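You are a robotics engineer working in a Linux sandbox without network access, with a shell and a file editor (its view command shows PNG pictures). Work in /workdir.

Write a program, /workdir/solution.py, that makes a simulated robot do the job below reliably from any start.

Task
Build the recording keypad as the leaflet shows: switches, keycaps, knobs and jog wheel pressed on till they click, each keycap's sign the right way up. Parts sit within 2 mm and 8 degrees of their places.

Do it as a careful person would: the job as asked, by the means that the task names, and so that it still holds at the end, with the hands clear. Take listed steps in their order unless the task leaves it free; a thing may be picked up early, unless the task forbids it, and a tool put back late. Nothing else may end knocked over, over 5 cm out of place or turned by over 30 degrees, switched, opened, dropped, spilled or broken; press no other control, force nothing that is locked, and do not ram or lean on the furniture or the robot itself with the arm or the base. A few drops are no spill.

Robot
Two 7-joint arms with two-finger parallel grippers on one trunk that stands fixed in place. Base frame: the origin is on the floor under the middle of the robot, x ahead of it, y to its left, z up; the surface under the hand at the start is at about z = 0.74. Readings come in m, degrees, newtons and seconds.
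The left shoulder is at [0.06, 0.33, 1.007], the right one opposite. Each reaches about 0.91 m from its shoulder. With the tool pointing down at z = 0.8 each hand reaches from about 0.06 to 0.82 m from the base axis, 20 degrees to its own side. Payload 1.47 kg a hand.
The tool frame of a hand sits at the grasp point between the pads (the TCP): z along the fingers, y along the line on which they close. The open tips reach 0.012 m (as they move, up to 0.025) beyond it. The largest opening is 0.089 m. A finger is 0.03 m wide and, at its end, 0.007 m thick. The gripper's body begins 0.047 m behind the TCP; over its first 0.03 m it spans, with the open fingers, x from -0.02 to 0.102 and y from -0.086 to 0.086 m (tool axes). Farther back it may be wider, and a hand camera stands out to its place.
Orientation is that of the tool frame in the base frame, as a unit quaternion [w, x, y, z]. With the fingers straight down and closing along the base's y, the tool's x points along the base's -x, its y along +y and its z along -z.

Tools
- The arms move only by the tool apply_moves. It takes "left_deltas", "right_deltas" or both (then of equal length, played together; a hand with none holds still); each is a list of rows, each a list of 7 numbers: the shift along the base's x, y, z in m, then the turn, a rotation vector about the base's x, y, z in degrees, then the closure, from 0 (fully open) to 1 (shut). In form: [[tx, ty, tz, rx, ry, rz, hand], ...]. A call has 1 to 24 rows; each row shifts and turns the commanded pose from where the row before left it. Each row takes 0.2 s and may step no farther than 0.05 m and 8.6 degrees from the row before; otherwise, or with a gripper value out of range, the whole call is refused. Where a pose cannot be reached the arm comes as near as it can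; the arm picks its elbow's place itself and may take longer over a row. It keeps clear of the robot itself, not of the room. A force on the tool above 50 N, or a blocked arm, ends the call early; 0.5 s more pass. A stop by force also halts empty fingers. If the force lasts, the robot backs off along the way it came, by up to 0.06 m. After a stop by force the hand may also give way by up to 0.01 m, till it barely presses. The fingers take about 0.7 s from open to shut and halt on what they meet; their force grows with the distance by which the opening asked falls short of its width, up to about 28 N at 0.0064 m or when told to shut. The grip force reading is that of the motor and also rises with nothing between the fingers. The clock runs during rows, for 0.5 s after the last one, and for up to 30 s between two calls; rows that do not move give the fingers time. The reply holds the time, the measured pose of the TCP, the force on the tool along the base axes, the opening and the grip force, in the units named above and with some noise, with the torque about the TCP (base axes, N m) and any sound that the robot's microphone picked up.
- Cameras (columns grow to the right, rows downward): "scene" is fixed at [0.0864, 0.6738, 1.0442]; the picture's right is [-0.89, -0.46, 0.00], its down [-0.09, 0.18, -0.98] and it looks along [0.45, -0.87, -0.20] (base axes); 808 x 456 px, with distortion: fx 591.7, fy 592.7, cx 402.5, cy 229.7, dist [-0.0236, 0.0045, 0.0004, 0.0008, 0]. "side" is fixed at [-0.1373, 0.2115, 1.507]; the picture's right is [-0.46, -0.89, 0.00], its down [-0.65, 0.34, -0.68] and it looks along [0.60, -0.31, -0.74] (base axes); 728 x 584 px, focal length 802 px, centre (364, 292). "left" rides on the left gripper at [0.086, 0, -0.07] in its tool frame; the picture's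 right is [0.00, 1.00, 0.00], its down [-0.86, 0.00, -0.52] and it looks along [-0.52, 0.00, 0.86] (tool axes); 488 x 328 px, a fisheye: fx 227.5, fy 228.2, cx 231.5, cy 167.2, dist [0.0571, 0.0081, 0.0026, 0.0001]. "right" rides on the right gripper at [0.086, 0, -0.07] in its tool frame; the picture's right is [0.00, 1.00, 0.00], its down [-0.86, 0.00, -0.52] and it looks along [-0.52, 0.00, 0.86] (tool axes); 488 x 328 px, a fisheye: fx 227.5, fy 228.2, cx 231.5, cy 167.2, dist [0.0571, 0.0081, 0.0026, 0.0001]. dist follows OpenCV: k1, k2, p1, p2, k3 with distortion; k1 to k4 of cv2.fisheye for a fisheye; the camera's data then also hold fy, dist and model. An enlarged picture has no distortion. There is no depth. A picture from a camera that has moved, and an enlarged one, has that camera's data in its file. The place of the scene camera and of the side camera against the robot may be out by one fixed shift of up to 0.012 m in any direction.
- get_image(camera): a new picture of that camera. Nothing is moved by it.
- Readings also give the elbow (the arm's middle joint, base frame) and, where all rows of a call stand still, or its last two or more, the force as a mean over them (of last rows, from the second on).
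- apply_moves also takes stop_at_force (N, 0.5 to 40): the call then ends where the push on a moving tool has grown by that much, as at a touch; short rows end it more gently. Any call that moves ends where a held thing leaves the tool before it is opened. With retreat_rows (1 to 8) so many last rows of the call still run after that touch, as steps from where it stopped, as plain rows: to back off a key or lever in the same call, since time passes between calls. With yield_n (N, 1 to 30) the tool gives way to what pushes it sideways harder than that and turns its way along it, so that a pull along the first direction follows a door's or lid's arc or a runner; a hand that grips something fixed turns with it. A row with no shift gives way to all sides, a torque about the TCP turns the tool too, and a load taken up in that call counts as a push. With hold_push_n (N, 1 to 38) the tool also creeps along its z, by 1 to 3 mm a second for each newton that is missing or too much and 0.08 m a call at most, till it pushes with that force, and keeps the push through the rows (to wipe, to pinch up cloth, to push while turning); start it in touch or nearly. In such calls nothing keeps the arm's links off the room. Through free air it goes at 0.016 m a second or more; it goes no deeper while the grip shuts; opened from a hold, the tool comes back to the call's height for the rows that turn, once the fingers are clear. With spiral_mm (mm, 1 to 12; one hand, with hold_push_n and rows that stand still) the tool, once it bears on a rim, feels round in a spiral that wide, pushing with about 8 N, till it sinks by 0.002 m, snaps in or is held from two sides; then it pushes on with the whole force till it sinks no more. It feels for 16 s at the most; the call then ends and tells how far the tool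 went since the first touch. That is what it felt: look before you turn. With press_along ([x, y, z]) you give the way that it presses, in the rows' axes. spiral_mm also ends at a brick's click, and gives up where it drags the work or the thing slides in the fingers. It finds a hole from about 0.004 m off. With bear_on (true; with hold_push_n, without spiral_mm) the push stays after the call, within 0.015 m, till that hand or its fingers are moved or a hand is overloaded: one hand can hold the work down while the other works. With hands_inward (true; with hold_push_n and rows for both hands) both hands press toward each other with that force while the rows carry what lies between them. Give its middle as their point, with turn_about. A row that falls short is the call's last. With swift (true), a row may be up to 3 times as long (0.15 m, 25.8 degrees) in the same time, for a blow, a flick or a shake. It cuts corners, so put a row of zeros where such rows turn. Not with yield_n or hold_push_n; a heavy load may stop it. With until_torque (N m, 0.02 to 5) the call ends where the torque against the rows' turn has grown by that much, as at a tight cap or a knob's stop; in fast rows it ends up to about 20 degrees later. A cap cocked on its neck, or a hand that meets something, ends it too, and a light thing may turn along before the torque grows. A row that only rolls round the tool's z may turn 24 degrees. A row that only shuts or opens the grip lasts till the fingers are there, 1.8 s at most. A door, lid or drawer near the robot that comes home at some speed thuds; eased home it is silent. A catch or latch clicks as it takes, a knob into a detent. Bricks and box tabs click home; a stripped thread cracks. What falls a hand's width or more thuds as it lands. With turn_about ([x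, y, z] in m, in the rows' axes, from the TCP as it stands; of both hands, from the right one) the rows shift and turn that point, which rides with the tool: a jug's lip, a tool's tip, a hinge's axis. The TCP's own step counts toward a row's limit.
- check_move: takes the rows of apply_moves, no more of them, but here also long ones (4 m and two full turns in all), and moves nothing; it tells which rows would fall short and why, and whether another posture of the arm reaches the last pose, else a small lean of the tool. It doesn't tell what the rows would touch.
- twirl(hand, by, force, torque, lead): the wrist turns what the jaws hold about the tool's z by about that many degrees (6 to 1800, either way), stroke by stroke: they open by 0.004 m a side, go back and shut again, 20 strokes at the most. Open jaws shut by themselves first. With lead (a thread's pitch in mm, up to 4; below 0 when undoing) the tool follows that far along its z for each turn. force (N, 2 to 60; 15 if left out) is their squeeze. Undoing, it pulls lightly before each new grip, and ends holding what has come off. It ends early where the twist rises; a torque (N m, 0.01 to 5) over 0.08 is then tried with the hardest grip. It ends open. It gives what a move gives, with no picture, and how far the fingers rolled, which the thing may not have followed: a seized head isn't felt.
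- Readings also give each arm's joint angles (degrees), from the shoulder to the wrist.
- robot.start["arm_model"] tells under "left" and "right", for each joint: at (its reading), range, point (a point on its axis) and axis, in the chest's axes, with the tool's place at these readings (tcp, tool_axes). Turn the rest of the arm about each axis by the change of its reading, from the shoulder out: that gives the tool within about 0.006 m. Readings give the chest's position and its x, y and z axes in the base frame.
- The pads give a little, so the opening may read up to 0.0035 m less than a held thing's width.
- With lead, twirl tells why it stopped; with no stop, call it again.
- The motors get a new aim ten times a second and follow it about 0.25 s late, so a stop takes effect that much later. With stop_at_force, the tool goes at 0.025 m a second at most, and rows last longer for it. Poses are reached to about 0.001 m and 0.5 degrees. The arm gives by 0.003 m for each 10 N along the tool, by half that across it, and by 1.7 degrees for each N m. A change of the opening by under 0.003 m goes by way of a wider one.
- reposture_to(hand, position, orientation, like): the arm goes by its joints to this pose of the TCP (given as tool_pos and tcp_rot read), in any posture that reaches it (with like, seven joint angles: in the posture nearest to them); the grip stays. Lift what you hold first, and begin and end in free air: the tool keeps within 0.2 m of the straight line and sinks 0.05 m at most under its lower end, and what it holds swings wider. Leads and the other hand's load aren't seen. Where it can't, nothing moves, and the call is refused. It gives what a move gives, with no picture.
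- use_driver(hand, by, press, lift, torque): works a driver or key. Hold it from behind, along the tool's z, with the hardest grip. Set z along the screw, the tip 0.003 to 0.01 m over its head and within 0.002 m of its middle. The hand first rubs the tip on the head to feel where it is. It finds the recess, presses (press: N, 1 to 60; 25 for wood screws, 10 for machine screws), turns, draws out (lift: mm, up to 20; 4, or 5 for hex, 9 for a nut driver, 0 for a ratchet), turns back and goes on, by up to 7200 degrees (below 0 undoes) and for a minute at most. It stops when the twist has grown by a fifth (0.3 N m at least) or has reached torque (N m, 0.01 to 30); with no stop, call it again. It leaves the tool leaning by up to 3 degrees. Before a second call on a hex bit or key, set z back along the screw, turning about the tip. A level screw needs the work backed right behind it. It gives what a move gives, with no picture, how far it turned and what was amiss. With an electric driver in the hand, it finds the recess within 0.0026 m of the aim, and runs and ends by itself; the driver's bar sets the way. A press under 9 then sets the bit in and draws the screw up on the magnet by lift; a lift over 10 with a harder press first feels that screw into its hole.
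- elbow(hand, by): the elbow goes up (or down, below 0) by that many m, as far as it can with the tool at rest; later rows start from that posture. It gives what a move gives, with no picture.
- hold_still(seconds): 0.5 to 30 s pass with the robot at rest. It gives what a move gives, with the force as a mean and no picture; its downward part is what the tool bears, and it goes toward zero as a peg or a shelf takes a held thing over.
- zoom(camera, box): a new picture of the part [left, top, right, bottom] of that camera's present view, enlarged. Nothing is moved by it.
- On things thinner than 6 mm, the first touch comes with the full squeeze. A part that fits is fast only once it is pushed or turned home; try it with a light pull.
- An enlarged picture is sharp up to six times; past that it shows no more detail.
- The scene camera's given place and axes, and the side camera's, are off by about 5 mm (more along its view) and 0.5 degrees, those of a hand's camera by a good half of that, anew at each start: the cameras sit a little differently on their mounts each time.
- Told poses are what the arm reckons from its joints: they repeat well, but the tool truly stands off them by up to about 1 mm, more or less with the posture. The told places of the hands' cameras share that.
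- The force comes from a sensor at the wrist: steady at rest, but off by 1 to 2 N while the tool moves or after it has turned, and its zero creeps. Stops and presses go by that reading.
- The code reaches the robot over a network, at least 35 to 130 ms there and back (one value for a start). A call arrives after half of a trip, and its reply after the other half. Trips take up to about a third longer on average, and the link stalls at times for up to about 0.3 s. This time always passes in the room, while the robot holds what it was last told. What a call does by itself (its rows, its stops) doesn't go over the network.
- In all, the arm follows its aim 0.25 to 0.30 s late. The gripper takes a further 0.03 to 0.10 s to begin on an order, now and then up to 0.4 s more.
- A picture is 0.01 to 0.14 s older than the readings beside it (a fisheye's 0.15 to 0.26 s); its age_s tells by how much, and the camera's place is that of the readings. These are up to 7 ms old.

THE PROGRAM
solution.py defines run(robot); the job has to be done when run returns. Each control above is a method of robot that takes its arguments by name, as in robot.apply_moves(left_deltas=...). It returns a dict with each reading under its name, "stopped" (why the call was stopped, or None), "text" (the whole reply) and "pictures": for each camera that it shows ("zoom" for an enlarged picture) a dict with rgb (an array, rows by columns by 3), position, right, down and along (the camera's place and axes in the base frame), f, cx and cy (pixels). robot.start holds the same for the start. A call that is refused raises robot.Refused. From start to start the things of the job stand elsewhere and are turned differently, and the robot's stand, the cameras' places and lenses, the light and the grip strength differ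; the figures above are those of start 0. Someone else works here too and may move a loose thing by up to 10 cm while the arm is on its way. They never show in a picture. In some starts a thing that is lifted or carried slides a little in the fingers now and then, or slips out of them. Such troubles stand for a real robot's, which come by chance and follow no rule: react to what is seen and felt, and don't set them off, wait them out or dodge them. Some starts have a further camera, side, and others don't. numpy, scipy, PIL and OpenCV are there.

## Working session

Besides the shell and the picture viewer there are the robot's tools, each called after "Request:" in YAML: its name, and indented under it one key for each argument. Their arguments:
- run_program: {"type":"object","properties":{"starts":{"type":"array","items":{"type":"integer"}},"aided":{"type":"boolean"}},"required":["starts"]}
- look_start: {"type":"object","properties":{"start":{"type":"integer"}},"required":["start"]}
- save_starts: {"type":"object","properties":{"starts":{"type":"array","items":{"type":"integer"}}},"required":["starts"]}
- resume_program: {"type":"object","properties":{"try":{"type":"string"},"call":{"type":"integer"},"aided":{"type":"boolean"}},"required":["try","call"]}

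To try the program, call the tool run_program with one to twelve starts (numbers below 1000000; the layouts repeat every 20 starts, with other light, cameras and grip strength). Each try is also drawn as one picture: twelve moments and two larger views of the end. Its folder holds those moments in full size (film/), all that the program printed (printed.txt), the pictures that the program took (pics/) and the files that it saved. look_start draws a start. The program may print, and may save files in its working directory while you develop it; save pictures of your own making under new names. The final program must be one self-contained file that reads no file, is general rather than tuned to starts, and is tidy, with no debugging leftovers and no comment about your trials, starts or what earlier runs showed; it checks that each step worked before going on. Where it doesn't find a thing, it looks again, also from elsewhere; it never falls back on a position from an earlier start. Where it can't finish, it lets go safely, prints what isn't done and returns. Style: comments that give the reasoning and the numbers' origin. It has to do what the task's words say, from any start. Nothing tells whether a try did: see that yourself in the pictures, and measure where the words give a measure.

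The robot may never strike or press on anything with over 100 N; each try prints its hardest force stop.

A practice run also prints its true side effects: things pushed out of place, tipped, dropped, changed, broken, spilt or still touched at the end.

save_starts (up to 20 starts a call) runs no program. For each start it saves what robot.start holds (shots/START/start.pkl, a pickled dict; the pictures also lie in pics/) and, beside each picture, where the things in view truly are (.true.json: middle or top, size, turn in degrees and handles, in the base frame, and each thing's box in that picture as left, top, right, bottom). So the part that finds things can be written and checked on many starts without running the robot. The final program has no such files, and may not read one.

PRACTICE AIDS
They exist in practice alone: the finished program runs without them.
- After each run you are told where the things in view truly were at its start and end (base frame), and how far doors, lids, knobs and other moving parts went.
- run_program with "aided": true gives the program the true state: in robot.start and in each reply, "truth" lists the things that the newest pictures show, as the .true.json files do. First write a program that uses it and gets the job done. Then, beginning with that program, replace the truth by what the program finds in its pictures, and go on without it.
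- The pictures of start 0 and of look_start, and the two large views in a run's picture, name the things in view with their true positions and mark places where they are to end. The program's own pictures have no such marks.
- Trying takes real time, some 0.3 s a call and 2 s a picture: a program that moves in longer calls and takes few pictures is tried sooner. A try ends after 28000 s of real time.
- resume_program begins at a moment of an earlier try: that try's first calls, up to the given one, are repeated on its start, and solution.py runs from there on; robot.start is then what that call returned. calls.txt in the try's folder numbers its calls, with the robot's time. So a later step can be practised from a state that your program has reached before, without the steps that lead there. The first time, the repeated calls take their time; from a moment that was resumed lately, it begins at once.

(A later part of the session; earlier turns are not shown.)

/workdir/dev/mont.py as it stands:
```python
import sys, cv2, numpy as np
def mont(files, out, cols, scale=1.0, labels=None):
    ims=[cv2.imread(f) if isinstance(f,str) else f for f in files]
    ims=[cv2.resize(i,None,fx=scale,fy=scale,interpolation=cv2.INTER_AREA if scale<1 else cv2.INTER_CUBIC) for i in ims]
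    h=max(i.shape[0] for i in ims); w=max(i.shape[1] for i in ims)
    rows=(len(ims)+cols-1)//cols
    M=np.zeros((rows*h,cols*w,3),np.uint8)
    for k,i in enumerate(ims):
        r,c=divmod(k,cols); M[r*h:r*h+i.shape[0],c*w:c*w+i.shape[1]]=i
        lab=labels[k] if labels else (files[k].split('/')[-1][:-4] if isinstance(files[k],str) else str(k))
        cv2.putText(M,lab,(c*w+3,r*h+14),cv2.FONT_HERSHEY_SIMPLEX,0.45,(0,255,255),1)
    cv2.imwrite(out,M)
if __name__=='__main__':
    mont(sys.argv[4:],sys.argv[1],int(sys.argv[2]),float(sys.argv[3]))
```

View /workdir/view/a.png

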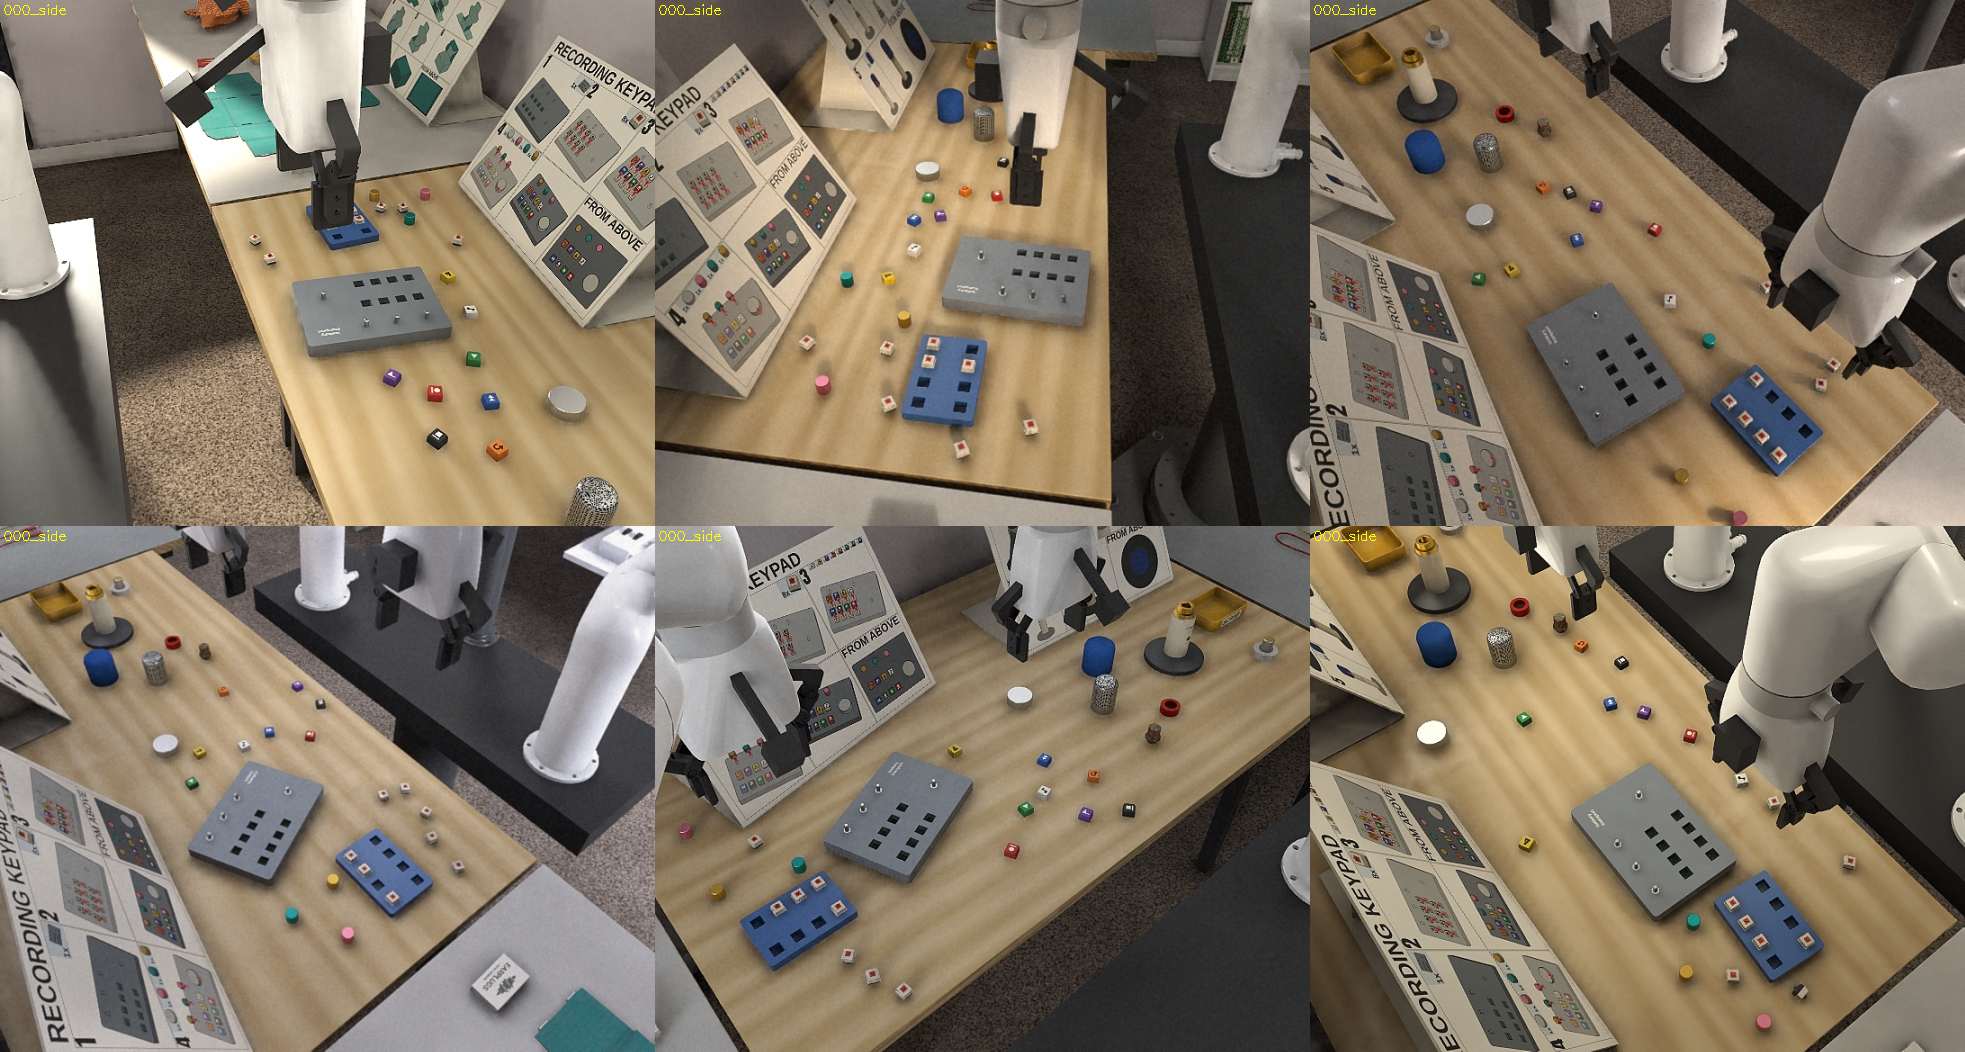

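View /workdir/view/b.png

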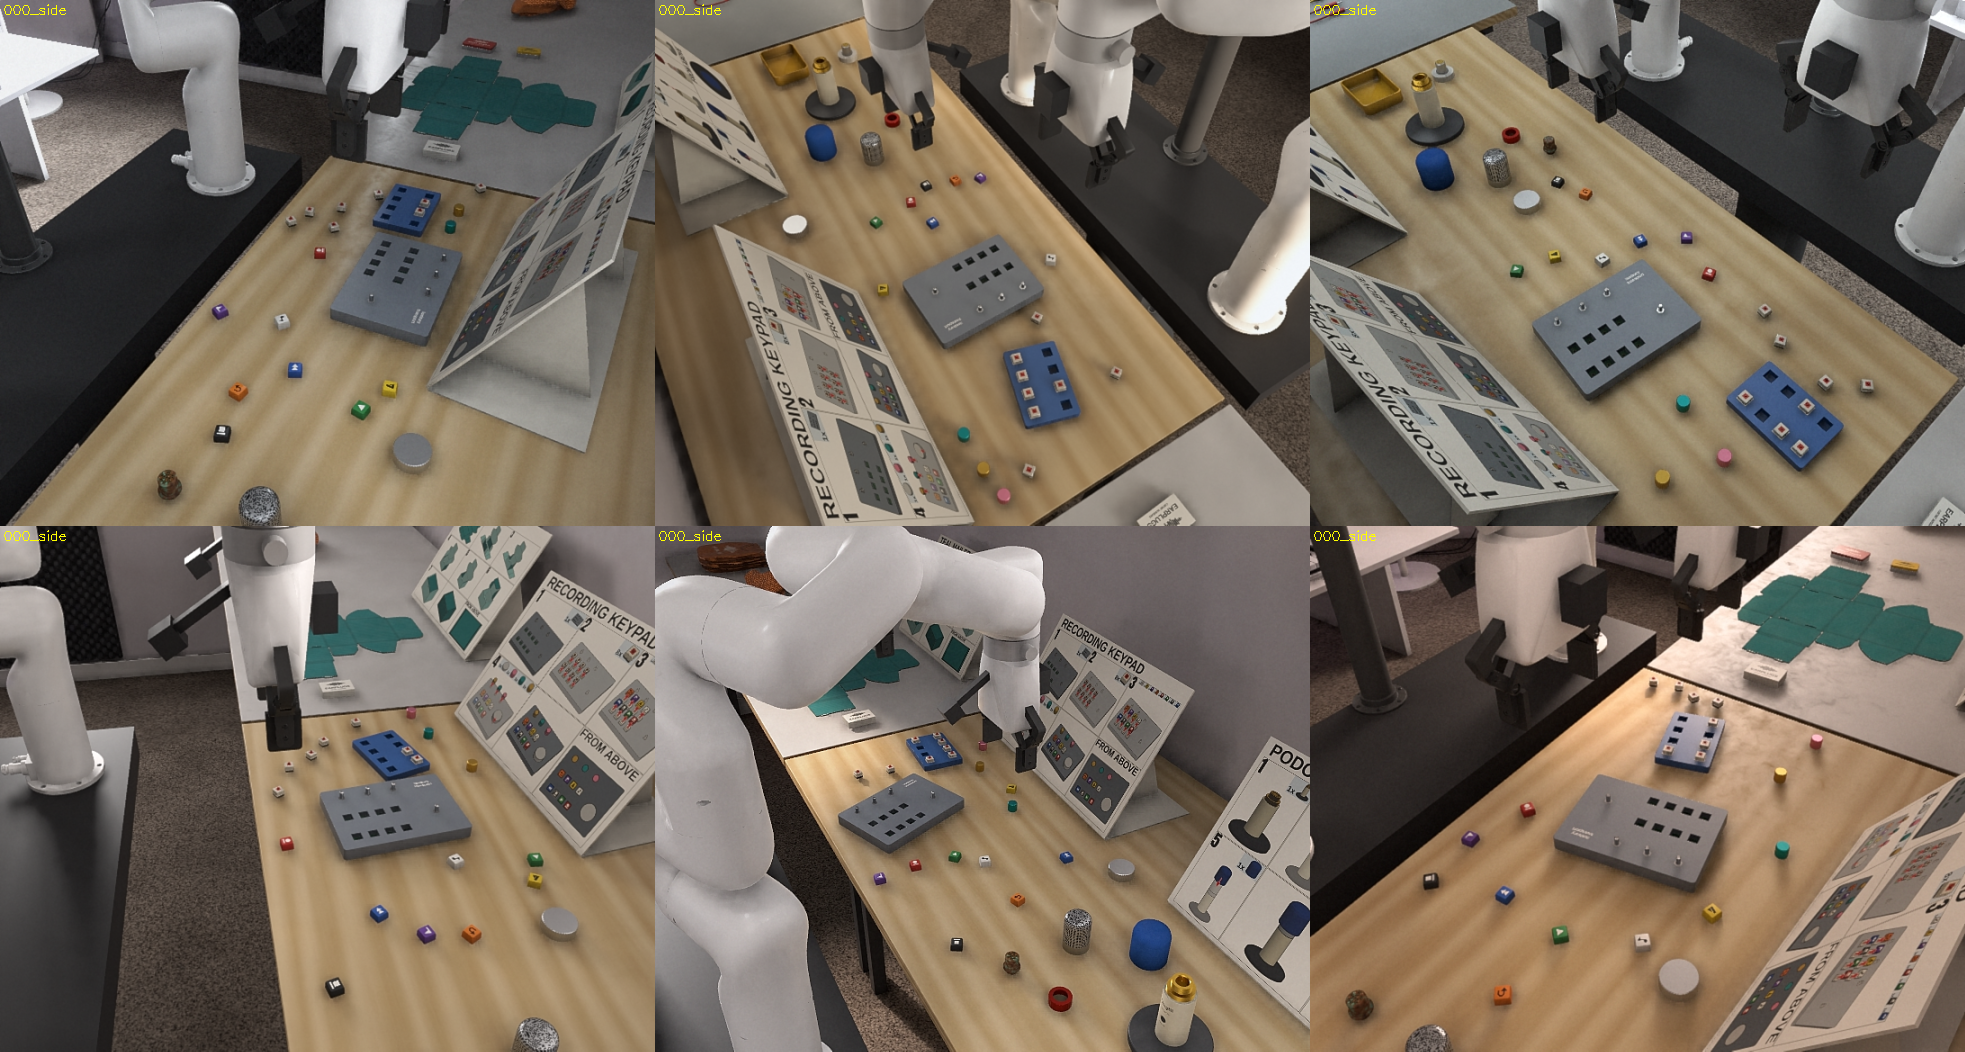

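```bash
cd /workdir; cat > solution.py <<'E'
import numpy as np, json, time
from scipy.spatial.transform import Rotation as Rot
def run(robot):
    s=robot.start
    print(s.keys())
    print(json.dumps(s.get('truth'),default=str))
    r=robot.zoom(camera='right',box=[240,180,440,328]); print(r['text']); print({k:(v.shape if k=='rgb' else v) for k,v in r['pictures']['zoom'].items()})
    r=robot.zoom(camera='scene',box=[60,130,330,360]); print({k:(v.shape if k=='rgb' else v) for k,v in r['pictures']['zoom'].items()})
    # left hand: tilt so that camera faces leaflet
    rows=[[-0.005,-0.018,0,0,-3.0,0,0]]*8
    r=robot.apply_moves(left_deltas=rows); print(r['text']); print(list(r['pictures']))
    r=robot.get_image(camera='left'); print(r['text'])
    r=robot.zoom(camera='left',box=[150,100,330,230]); print({k:(v.shape if k=='rgb' else v) for k,v in r['pictures']['zoom'].items()})
    r=robot.zoom(camera='left',box=[150,180,330,310])
    print(json.dumps(r.get('truth'),default=str))
E
```

```text
(no output)
```

Request:
run_program:
  starts: [0]
  aided: true

```text
start 0: the program ran to its end; ended at 3 s after 6 calls; force stops 0; side effects: none; picture: runs/002_start0/film.png
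truly, at the start (base frame, m): keypad case middle [0.326, -0.034, 0.757], turned -179.0 degrees; key switch middle [0.26, 0.135, 0.749], turned 103.0 degrees; key switch middle [0.303, 0.083, 0.749], turned -5.0 degrees; key switch middle [0.369, 0.069, 0.749], turned -148.0 degrees; key switch middle [0.387, 0.115, 0.754], turned -90.0 degrees; key switch middle [0.544, 0.171, 0.749], turned 171.0 degrees; key switch middle [0.437, 0.175, 0.754], turned -90.0 degrees; key switch middle [0.437, 0.145, 0.754], turned -90.0 degrees; key switch middle [0.534, 0.024, 0.749], turned -116.0 degrees; blue keycap middle [0.503, -0.183, 0.745], turned -66.0 degrees; black keycap middle [0.465, -0.396, 0.745], turned 80.0 degrees; green keycap middle [0.545, -0.304, 0.745], turned -117.0 degrees; red keycap middle [0.464, -0.09, 0.745], turned 11.0 degrees; orange keycap middle [0.431, -0.324, 0.745], turned 29.0 degrees; purple keycap middle [0.337, -0.149, 0.745], turned -179.0 degrees; yellow keycap middle [0.494, -0.231, 0.745], turned -94.0 degrees
truly, at the end (base frame, m): keypad case middle [0.326, -0.034, 0.757], turned -179.0 degrees; key switch middle [0.26, 0.135, 0.749], turned 103.0 degrees; key switch middle [0.303, 0.083, 0.749], turned -5.0 degrees; key switch middle [0.369, 0.069, 0.749], turned -148.0 degrees; key switch middle [0.387, 0.115, 0.754], turned -90.0 degrees; key switch middle [0.544, 0.171, 0.749], turned 171.0 degrees; key switch middle [0.437, 0.175, 0.754], turned -90.0 degrees; key switch middle [0.437, 0.145, 0.754], turned -90.0 degrees; key switch middle [0.534, 0.024, 0.749], turned -116.0 degrees; blue keycap middle [0.503, -0.183, 0.745], turned -66.0 degrees; black keycap middle [0.465, -0.396, 0.745], turned 80.0 degrees;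 green keycap middle [0.545, -0.304, 0.745], turned -117.0 degrees; red keycap middle [0.464, -0.09, 0.745], turned 11.0 degrees; orange keycap middle [0.431, -0.324, 0.745], turned 29.0 degrees; purple keycap middle [0.337, -0.149, 0.745], turned -179.0 degrees; yellow keycap middle [0.494, -0.231, 0.745], turned -94.0 degrees
ht': array([ 0.0019,  1.    , -0.0056]), 'down': array([0.574 , 0.0035, 0.8188]), 'along': array([ 0.8188, -0.0049, -0.574 ]), 'f': 574.6, 'cx': 218.6, 'cy': 250.0, 'age_s': 0.234, 'rgb': (488, 488, 3)}
[{"name": "keypad case", "centre": [0.326, -0.034, 0.757], "size": [0.196, 0.14, 0.034], "yaw": -179.0, "tilt": 0, "foot_top_z": [0.74, 0.774]}, {"name": "key switch", "centre": [0.26, 0.135, 0.749], "size": [0.016, 0.016, 0.019], "yaw": 103.0, "tilt": 0, "foot_top_z": [0.74, 0.759]}, {"name": "key switch", "centre": [0.303, 0.083, 0.749], "size": [0.016, 0.016, 0.019], "yaw": -5.0, "tilt": 0, "foot_top_z": [0.74, 0.759]}, {"name": "key switch", "centre": [0.369, 0.069, 0.749], "size": [0.016, 0.016, 0.019], "yaw": -148.0, "tilt": 0, "foot_top_z": [0.74, 0.759]}, {"name": "key switch", "centre": [0.387, 0.115, 0.754], "size": [0.016, 0.016, 0.019], "yaw": -90.0, "tilt": 0, "foot_top_z": [0.745, 0.764]}, {"name": "key switch", "centre": [0.544, 0.171, 0.749], "size": [0.016, 0.016, 0.019], "yaw": 171.0, "tilt": 0, "foot_top_z": [0.74, 0.759]}, {"name": "key switch", "centre": [0.437, 0.175, 0.754], "size": [0.016, 0.016, 0.019], "yaw": -90.0, "tilt": 0, "foot_top_z": [0.745, 0.764]}, {"name": "key switch", "centre": [0.437, 0.145, 0.754], "size": [0.016, 0.016, 0.019], "yaw": -90.0, "tilt": 0, "foot_top_z": [0.745, 0.764]}, {"name": "key switch", "centre": [0.534, 0.024, 0.749], "size": [0.016, 0.016, 0.019], "yaw": -116.0, "tilt": 0, "foot_top_z":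 [0.74, 0.759]}, {"name": "blue keycap", "centre": [0.503, -0.183, 0.745], "size": [0.018, 0.018, 0.011], "yaw": -66.0, "tilt": 0, "foot_top_z": [0.74, 0.751]}, {"name": "black keycap", "centre": [0.465, -0.396, 0.745], "size": [0.018, 0.018, 0.011], "yaw": 80.0, "tilt": 0, "foot_top_z": [0.74, 0.751]}, {"name": "green keycap", "centre": [0.545, -0.304, 0.745], "size": [0.018, 0.018, 0.011], "yaw": -117.0, "tilt": 0, "foot_top_z": [0.74, 0.751]}, {"name": "red keycap", "centre": [0.464, -0.09, 0.745], "size": [0.018, 0.018, 0.011], "yaw": 11.0, "tilt": 0, "foot_top_z": [0.74, 0.751]}, {"name": "orange keycap", "centre": [0.431, -0.324, 0.745], "size": [0.018, 0.018, 0.011], "yaw": 29.0, "tilt": 0, "foot_top_z": [0.74, 0.751]}, {"name": "purple keycap", "centre": [0.337, -0.149, 0.745], "size": [0.018, 0.018, 0.011], "yaw": -179.0, "tilt": 0, "foot_top_z": [0.74, 0.751]}, {"name": "yellow keycap", "centre": [0.494, -0.231, 0.745], "size": [0.018, 0.018, 0.011], "yaw": -94.0, "tilt": 0, "foot_top_z": [0.74, 0.751]}]
```

```bash
cd /workdir; ls -R runs/002_start0; cut -c1-600 runs/002_start0/printed.txt; cat runs/002_start0/calls.txt; python3 dev/mont.py view/a.png 3 1.2 runs/002_start0/pics/*zoom*.png
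```

```text
runs/002_start0:
calls.txt
film
film.png
pics
printed.txt
solution.py

runs/002_start0/film:
00_0s.png
01_0s.png
02_0s.png
03_0s.png
04_0s.png
05_0s.png
06_3s.png
07_3s.png
08_3s.png
09_3s.png
10_3s.png
11_3s.png

runs/002_start0/pics:
000_left.json
000_left.png
000_right.json
000_right.png
000_scene.json
000_scene.png
000_side.json
000_side.png
001_zoom.json
001_zoom.png
002_zoom.json
002_zoom.png
004_left.json
004_left.png
005_zoom.json
005_zoom.png
006_zoom.json
006_zoom.png
dict_keys(['stopped', 'text', 'time_s', 'left_tool_pos', 'left_tcp_rot', 'left_ft_force', 'left_moment', 'left_finger_gap', 'left_grip_force', 'left_joint angles', 'left_elbow', 'right_tool_pos', 'right_tcp_rot', 'right_ft_force', 'right_moment', 'right_finger_gap', 'right_grip_force', 'right_joint angles', 'right_elbow', 'chest position', 'chest axes', 'truth', 'pictures', 'arm_model'])
[{"name": "keypad case", "centre": [0.326, -0.034, 0.757], "size": [0.196, 0.14, 0.034], "yaw": -179.0, "tilt": 0, "foot_top_z": [0.74, 0.774]}, {"name": "key switch", "centre": [0.26, 0.135, 0.749], "size": [0.016, 0.016, 0.019], "yaw": 103.0, "tilt": 0, "foot_top_z": [0.74, 0.759]}, {"name": "key switch", "centre": [0.303, 0.083, 0.749], "size": [0.016, 0.016, 0.019], "yaw": -5.0, "tilt": 0, "foot_top_z": [0.74, 0.759]}, {"name": "key switch", "centre": [0.369, 0.069, 0.749], "size": [0.016, 0.016, 0.019], "yaw": -148.0, "tilt": 0, "foot_top_z": [0.74, 0.759]}, {"name": "key switch", "centre
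1.52 times; it has an f, cx and cy of its own
{'position': array([ 0.3145, -0.2314,  1.1439]), 'right': array([-7.e-04,  1.e+00, -3.e-04]), 'down': array([8.555e-01, 8.000e-04, 5.177e-01]), 'along': array([ 5.177e-01,  1.000e-04, -8.555e-01]), 'f': 345.7, 'cx': -13.2, 'cy': 41.5, 'age_s': 0.164, 'rgb': (488, 488, 3)}
{'position': array([0.0864, 0.6738, 1.0442]), 'right': array([-0.8882, -0.4595,  0.    ]), 'down': array([-0.0931,  0.1801, -0.9792]), 'along': array([ 0.4499, -0.8698, -0.2027]), 'f': 1162.4, 'cx': 810.8, 'cy': 197.5, 'age_s': 0.099, 'rgb': (455, 808, 3)}
time_s: 2.5
left_tool_pos: [0.3938, 0.0156, 0.9944]
left_tcp_rot: [0.206, 0.001, 0.979, -0.002]
left_ft_force: [0.0, -0.3, -0.5]
left_moment: [0.04, -0.01, 0.02]
left_finger_gap: 0.0888
left_grip_force: 0.0
left_joint angles: [43.3, -13.8, 6.4, 132.7, -22.4, 47.3, -117.1]
left_elbow: [0.0419, 0.3387, 1.304]
right_tool_pos: [0.4015, -0.2302, 1.0745]
right_tcp_rot: [0.0, -0.001, 1.0, 0.0]
right_ft_force: [-0.4, -0.1, 0.1]
right_moment: [0.03, -0.05, 0.0]
right_finger_gap: 0.0888
right_grip_force: 0.1
right_joint angles: [77.3, -37.4, -43.7, 121.2, -24.8, 88.0, -139.0]
right_elbow: [0.063, -0.4821, 1.2632]
left joints allow a turn about the tool's z of: [60.0, -340.0]
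chest position: [-0.0, 0.0001, 1.0068]
chest axes: [[1.0, 0.0, 0.0001], [0.0, 1.0, -0.0001], [-0.0001, 0.0001, 1.0]]
[]
taken
{'position': array([0.2863, 0.0159, 1.0245]), 'right': array([ 0.0019,  1.    , -0.0056]), 'down': array([0.574 , 0.0035, 0.8188]), 'along': array([ 0.8188, -0.0049, -0.574 ]), 'f': 574.6, 'cx': 218.6, 'cy': 250.0, 'age_s': 0.234, 'rgb': (488, 488, 3)}
[{"name": "keypad case", "centre": [0.326, -0.034, 0.757], "size": [0.196, 0.14, 0.034], "yaw": -179.0, "tilt": 0, "foot_top_z": [0.74, 0.774]}, {"name": "key switch", "centre": [0.26, 0.135, 0.749], "size": [0.016, 0.016, 0.019], "yaw": 103.0, "tilt": 0, "foot_top_z": [0.74, 0.759]}, {"name": "key switch", "centre": [0.303, 0.083, 0.749], "size": [0.016, 0.016, 0.019], "yaw": -5.0, "tilt": 0, "foot_top_z": [0.74, 0.759]}, {"name": "key switch", "centre": [0.369, 0.069, 0.749], "size": [0.016, 0.016, 0.019], "yaw": -148.0, "tilt": 0, "foot_top_z": [0.74, 0.759]}, {"name": "key switch", "centre
1 0.1 s zoom
2 0.2 s zoom
3 2.5 s apply_moves
4 2.6 s get_image
5 2.7 s zoom
6 2.8 s zoom
```

View /workdir/view/a.png

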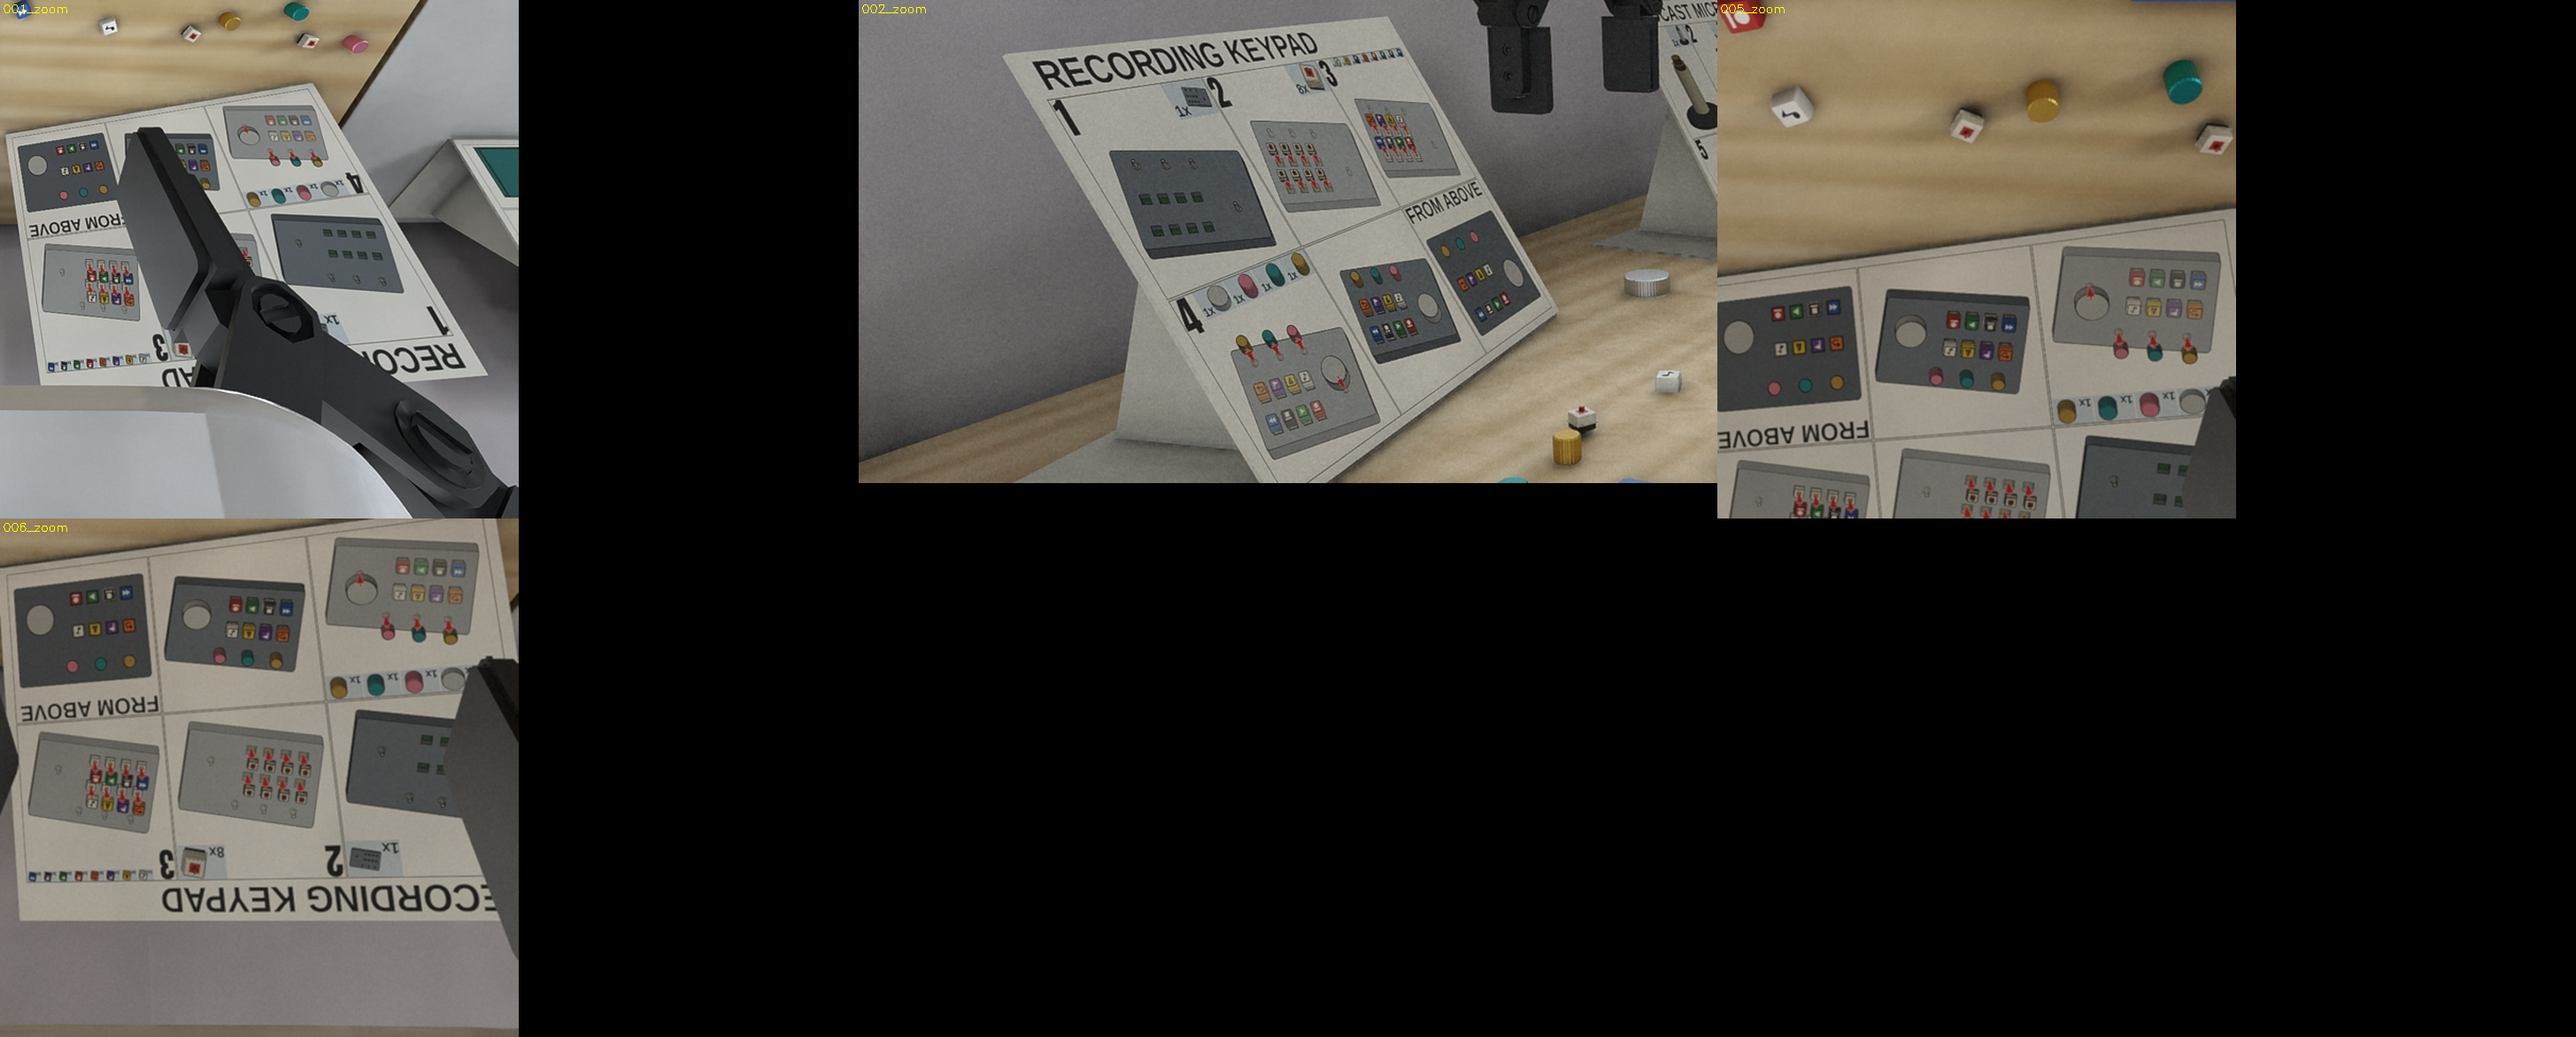

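View /workdir/runs/002_start0/film.png

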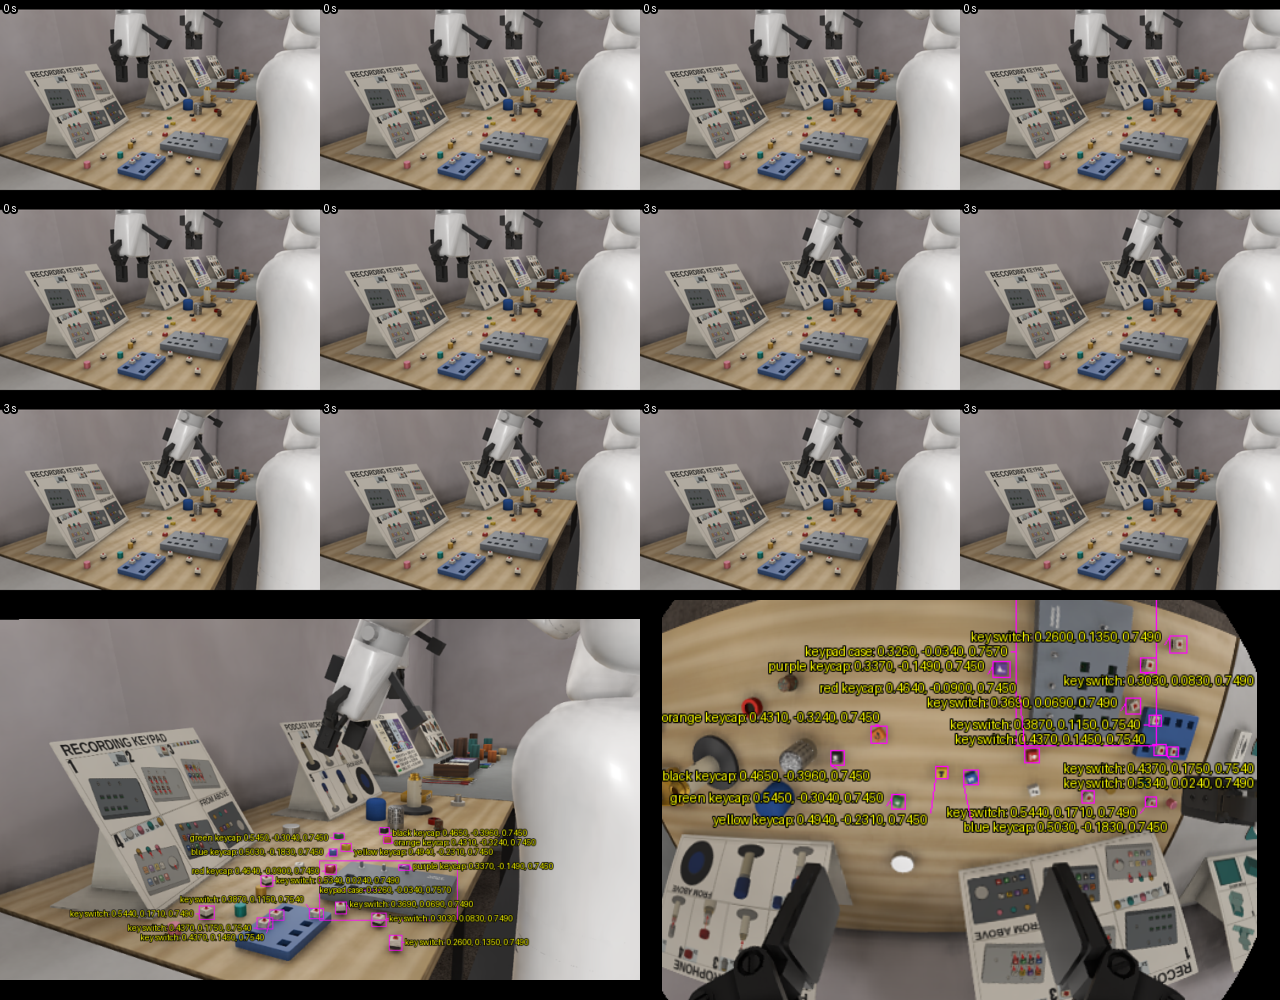

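```bash
cd /workdir; cat > dev/xl.py <<'E'
import numpy as np, json, time, cv2, pickle
from scipy.spatial.transform import Rotation as Rot
def qR(q): return Rot.from_quat([q[1],q[2],q[3],q[0]]).as_matrix()
def down(psi,tilt=0):
    """tool x at azimuth psi, fingers down; tilt>0 swings the camera axis toward vertical"""
    c,s=np.cos(np.radians(psi)),np.sin(np.radians(psi))
    R=np.array([[c,s,0],[s,-c,0],[0,0,-1.]])
    return R@Rot.from_euler('y',tilt,degrees=True).as_matrix()
CAMP=np.array([0.086,0,-0.07])
class X:
    def __init__(s,robot):
        s.r=robot; s.last=robot.start; s.g={'left':0.,'right':0.}; s.log=[]
    def pose(s,h): return np.array(s.last[h+'_tool_pos'],float),qR(s.last[h+'_tcp_rot'])
    def rows(s,h,rows,**k):
        r=s.r.apply_moves(**{h+'_deltas':[[float(x) for x in row] for row in rows]},**k); s.last=r; s.g[h]=rows[-1][6]
        return r
    def show(s,h,tag=''):
        r=s.last
        extra=[l for l in r['text'].split('\n') if not l.startswith(('left_','right_','chest','time_s'))]
        print(tag,r['time_s'],r[h+'_tool_pos'],r[h+'_tcp_rot'],'F',r[h+'_ft_force'],'M',r[h+'_moment'],'gap',r[h+'_finger_gap'],r[h+'_grip_force'],'J',r[h+'_joint angles'],r['stopped'],extra)
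    def go(s,h,p,R=None,g=None,step=0.04,rstep=8,settle=0,**k):
        p0,R0=s.pose(h)
        if R is None: R=R0
        if g is None: g=s.g[h]
        d=np.array(p)-p0; rv=np.degrees(Rot.from_matrix(R@R0.T).as_rotvec())
        n=int(max(1,np.ceil(np.linalg.norm(d)/step),np.ceil(np.linalg.norm(rv)/rstep)))
        rows=[[*(d/n),*(rv/n),g]]*n+[[0,0,0,0,0,0,g]]*settle
        while rows:
            r=s.rows(h,rows[:24],**k); rows=rows[24:]
        return r
    def grip(s,h,g): return s.rows(h,[[0,0,0,0,0,0,g]])
    def zoom_at(s,h,P,mag=6):
        p,R=s.pose(h)
        Rc=R@np.array([[0,1,0],[-0.857,0,-0.5153],[-0.5153,0,0.857]]).T
        v=Rc.T@(np.array(P)-(p+R@CAMP))
        c=s.r.start['pictures'].get(h) or dict(f=227.5,fy=228.2,cx=231.5,cy=167.2,dist=[0.0571,0.0081,0.0026,0.0001])
        r=np.hypot(v[0],v[1]); th=np.arctan2(r,v[2]); k=c['dist']
        td=th*(1+k[0]*th**2+k[1]*th**4+k[2]*th**6+k[3]*th**8)
        u=c['cx']+c['f']*td*v[0]/max(r,1e-9); w=c['cy']+c['fy']*td*v[1]/max(r,1e-9)
        hw=244/mag
        box=[int(round(x)) for x in (u-hw,w-hw,u+hw,w+hw)]
        box=[max(box[0],0),max(box[1],0),min(box[2],488),min(box[3],328)]
        z=s.r.zoom(camera=h,box=box); pic=z['pictures']['zoom']
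        print('zoom',h,box,pic['f'],pic['cx'],pic['cy'],pic['rgb'].shape,z['text'][:80])
        s.log.append(dict(hand=h,p=p,R=R,box=box,pic=pic,gap=s.last[h+'_finger_gap'],P=np.array(P)))
        return pic
    def zoom_fixed(s,cam,P,mag=6):
        c=s.r.start['pictures'][cam]; H,W=c['rgb'].shape[:2]
        v=np.array([c['right'],c['down'],c['along']])@(np.array(P)-c['position'])
        u=c['cx']+c['f']*v[0]/v[2]; w=c['cy']+c['f']*v[1]/v[2]
        box=[int(round(x)) for x in (max(0,u-W/2/mag),max(0,w-H/2/mag),min(W,u+W/2/mag),min(H,w+H/2/mag))]
        pic=s.r.zoom(camera=cam,box=box)['pictures']['zoom']
        s.log.append(dict(hand=cam,box=box,pic=pic,P=np.array(P)))
        return pic
    def cam_over(s,h,P,psi,dist,tilt=31.0):
        R=down(psi,tilt); ax=R@np.array([-0.5153,0,0.857])
        c=np.array(P)-ax*dist
        s.go(h,c-R@CAMP,R,settle=2)
    def save(s,name='log.pkl'): pickle.dump(s.log,open(name,'wb'))
E
cat > solution.py <<'E'
import sys,os
sys.path.insert(0,'/workdir/dev')
print(os.getcwd(), os.listdir('.'), os.path.exists('/workdir/dev/xl.py'))
from xl import *
def run(robot):
    x=X(robot)
    # leaflet
    x.go('left',[0.50,0.0,0.93],down(180,-15),settle=2); x.show('left')
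    robot.get_image(camera='left')
    for P in ([0.64,-0.10,0.78],[0.655,0.0,0.78],[0.67,0.09,0.78],[0.71,-0.11,0.87],[0.72,-0.02,0.87]):
        x.zoom_at('left',P,4.5)
    x.go('left',[0.40,0.0,0.95],down(180,0))
    x.cam_over('left',[0.326,-0.034,0.76],180,0.2); x.show('left')
    robot.get_image(camera='left')
    x.zoom_at('left',[0.326,-0.034,0.76],2)
    x.zoom_at('left',[0.36,0.0,0.76],5)
    x.zoom_at('left',[0.36,-0.08,0.76],5)
    x.zoom_at('left',[0.27,-0.02,0.76],5)
    for P in ([0.26,0.135,0.749],[0.326,-0.06,0.77],[0.41,0.16,0.75],[0.5,-0.183,0.75],[0.52,0.08,0.75]):
        x.zoom_fixed('scene',P,8)
    x.save()
E
```

```text
(no output)
```

Request:
run_program:
  starts: [0]

```text
start 0: the program ran to its end; ended at 7 s after 19 calls; force stops 0; side effects: none; picture: runs/003_start0/film.png
truly, at the start (base frame, m): keypad case middle [0.326, -0.034, 0.757], turned -179.0 degrees; key switch middle [0.26, 0.135, 0.749], turned 103.0 degrees; key switch middle [0.303, 0.083, 0.749], turned -5.0 degrees; key switch middle [0.369, 0.069, 0.749], turned -148.0 degrees; key switch middle [0.387, 0.115, 0.754], turned -90.0 degrees; key switch middle [0.544, 0.171, 0.749], turned 171.0 degrees; key switch middle [0.437, 0.175, 0.754], turned -90.0 degrees; key switch middle [0.437, 0.145, 0.754], turned -90.0 degrees; key switch middle [0.534, 0.024, 0.749], turned -116.0 degrees; blue keycap middle [0.503, -0.183, 0.745], turned -66.0 degrees; black keycap middle [0.465, -0.396, 0.745], turned 80.0 degrees; green keycap middle [0.545, -0.304, 0.745], turned -117.0 degrees; red keycap middle [0.464, -0.09, 0.745], turned 11.0 degrees; orange keycap middle [0.431, -0.324, 0.745], turned 29.0 degrees; purple keycap middle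 [0.337, -0.149, 0.745], turned -179.0 degrees; yellow keycap middle [0.494, -0.231, 0.745], turned -94.0 degrees
truly, at the end (base frame, m): keypad case middle [0.326, -0.034, 0.757], turned -179.0 degrees; key switch middle [0.26, 0.135, 0.749], turned 103.0 degrees; key switch middle [0.303, 0.083, 0.749], turned -5.0 degrees; key switch middle [0.369, 0.069, 0.749], turned -148.0 degrees; key switch middle [0.387, 0.115, 0.754], turned -90.0 degrees; key switch middle [0.544, 0.171, 0.749], turned 171.0 degrees; key switch middle [0.437, 0.175, 0.754], turned -90.0 degrees; key switch middle [0.437, 0.145, 0.754], turned -90.0 degrees; key switch middle [0.534, 0.024, 0.749], turned -116.0 degrees; blue keycap middle [0.503, -0.183, 0.745], turned -66.0 degrees; black keycap middle [0.465, -0.396, 0.745], turned 80.0 degrees; green keycap middle [0.545, -0.304, 0.745], turned -117.0 degrees; red keycap middle [0.464, -0.09, 0.745], turned 11.0 degrees; orange keycap middle [0.431, -0.324, 0.745], turned 29.0 degrees; purple keycap middle [0.337, -0.149, 0.745], turned -179.0 degrees; yellow keycap middle [0.494, -0.231, 0.745], turned -94.0 degrees
/workdir/runs/003_start0 ['.link', 'solution.py', 'printed.txt', 'pics'] True
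 2.0 [0.4998, -0.0003, 0.9298] [0.129, 0.001, 0.992, 0.001] F [0.1, -0.2, 0.2] M [0.03, 0.03, 0.01] gap 0.0888 0.0 J [45.0, 9.8, -5.4, 115.0, -12.1, 44.5, -132.5] None ["left joints allow a turn about the tool's z of: [40.0, -350.0]"]
zoom left [106, 133, 214, 242] 895.0 556.9 151.9 (488, 488, 3) 3.93 times; it has an f, cx and cy of its own
zoom left [177, 140, 286, 249] 966.3 243.8 120.0 (488, 488, 3) 4.25 times; it has an f, cx and cy of its own
zoom left [238, 146, 346, 254] 908.4 -26.0 95.3 (488, 488, 3) 3.99 times; it has an f, cx and cy of its own
zoom left [100, 213, 209, 321] 741.8 555.0 -151.4 (488, 488, 3) 3.26 times; it has an f, cx and cy of its own
zoom left [164, 218, 272, 326] 812.0 302.5 -183.4 (488, 488, 3) 3.57 times; it has an f, cx and cy of its own
 5.7 [0.3636, -0.0349, 0.8561] [-0.266, 0.001, 0.964, 0.0] F [0.0, 0.6, -0.1] M [-0.07, 0.01, 0.04] gap 0.0888 0.0 J [42.4, 26.2, -1.8, 101.0, 20.7, 78.1, -148.4] None ["left joints allow a turn about the tool's z of: [30.0, -340.0]"]
zoom left [110, 45, 354, 289] 382.8 242.6 244.2 (488, 488, 3) 1.68 times; it has an f, cx and cy of its own
zoom left [222, 156, 319, 254] 1048.7 47.3 53.8 (488, 488, 3) 4.61 times; it has an f, cx and cy of its own
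zoom left [133, 156, 230, 254] 1036.7 494.2 53.7 (488, 488, 3) 4.56 times; it has an f, cx and cy of its own
zoom left [199, 56, 297, 153] 1033.2 160.2 552.0 (488, 488, 3) 4.54 times; it has an f, cx and cy of its own
```

```bash
cd /workdir; ls runs/003_start0/pics | tr '\n' ' '; P=runs/003_start0/pics; python3 - <<'E'
import sys; sys.path.insert(0,'dev')
from mont import *
import glob
f=sorted(glob.glob('runs/003_start0/pics/*zoom.png'))
mont([cv2.rotate(cv2.imread(x),cv2.ROTATE_180) for x in f[:5]],'view/a.png',3,1.3)
mont(f[5:9],'view/b.png',4,1)
mont(f[9:],'view/c.png',3,0.8)
E
```

```text
000_left.json 000_left.png 000_right.json 000_right.png 000_scene.json 000_scene.png 000_side.json 000_side.png 002_left.json 002_left.png 003_zoom.json 003_zoom.png 004_zoom.json 004_zoom.png 005_zoom.json 005_zoom.png 006_zoom.json 006_zoom.png 007_zoom.json 007_zoom.png 011_left.json 011_left.png 012_zoom.json 012_zoom.png 013_zoom.json 013_zoom.png 014_zoom.json 014_zoom.png 015_zoom.json 015_zoom.png 016_zoom.json 016_zoom.png 017_zoom.json 017_zoom.png 018_zoom.json 018_zoom.png 019_zoom.json 019_zoom.png 020_zoom.json 020_zoom.png 
```

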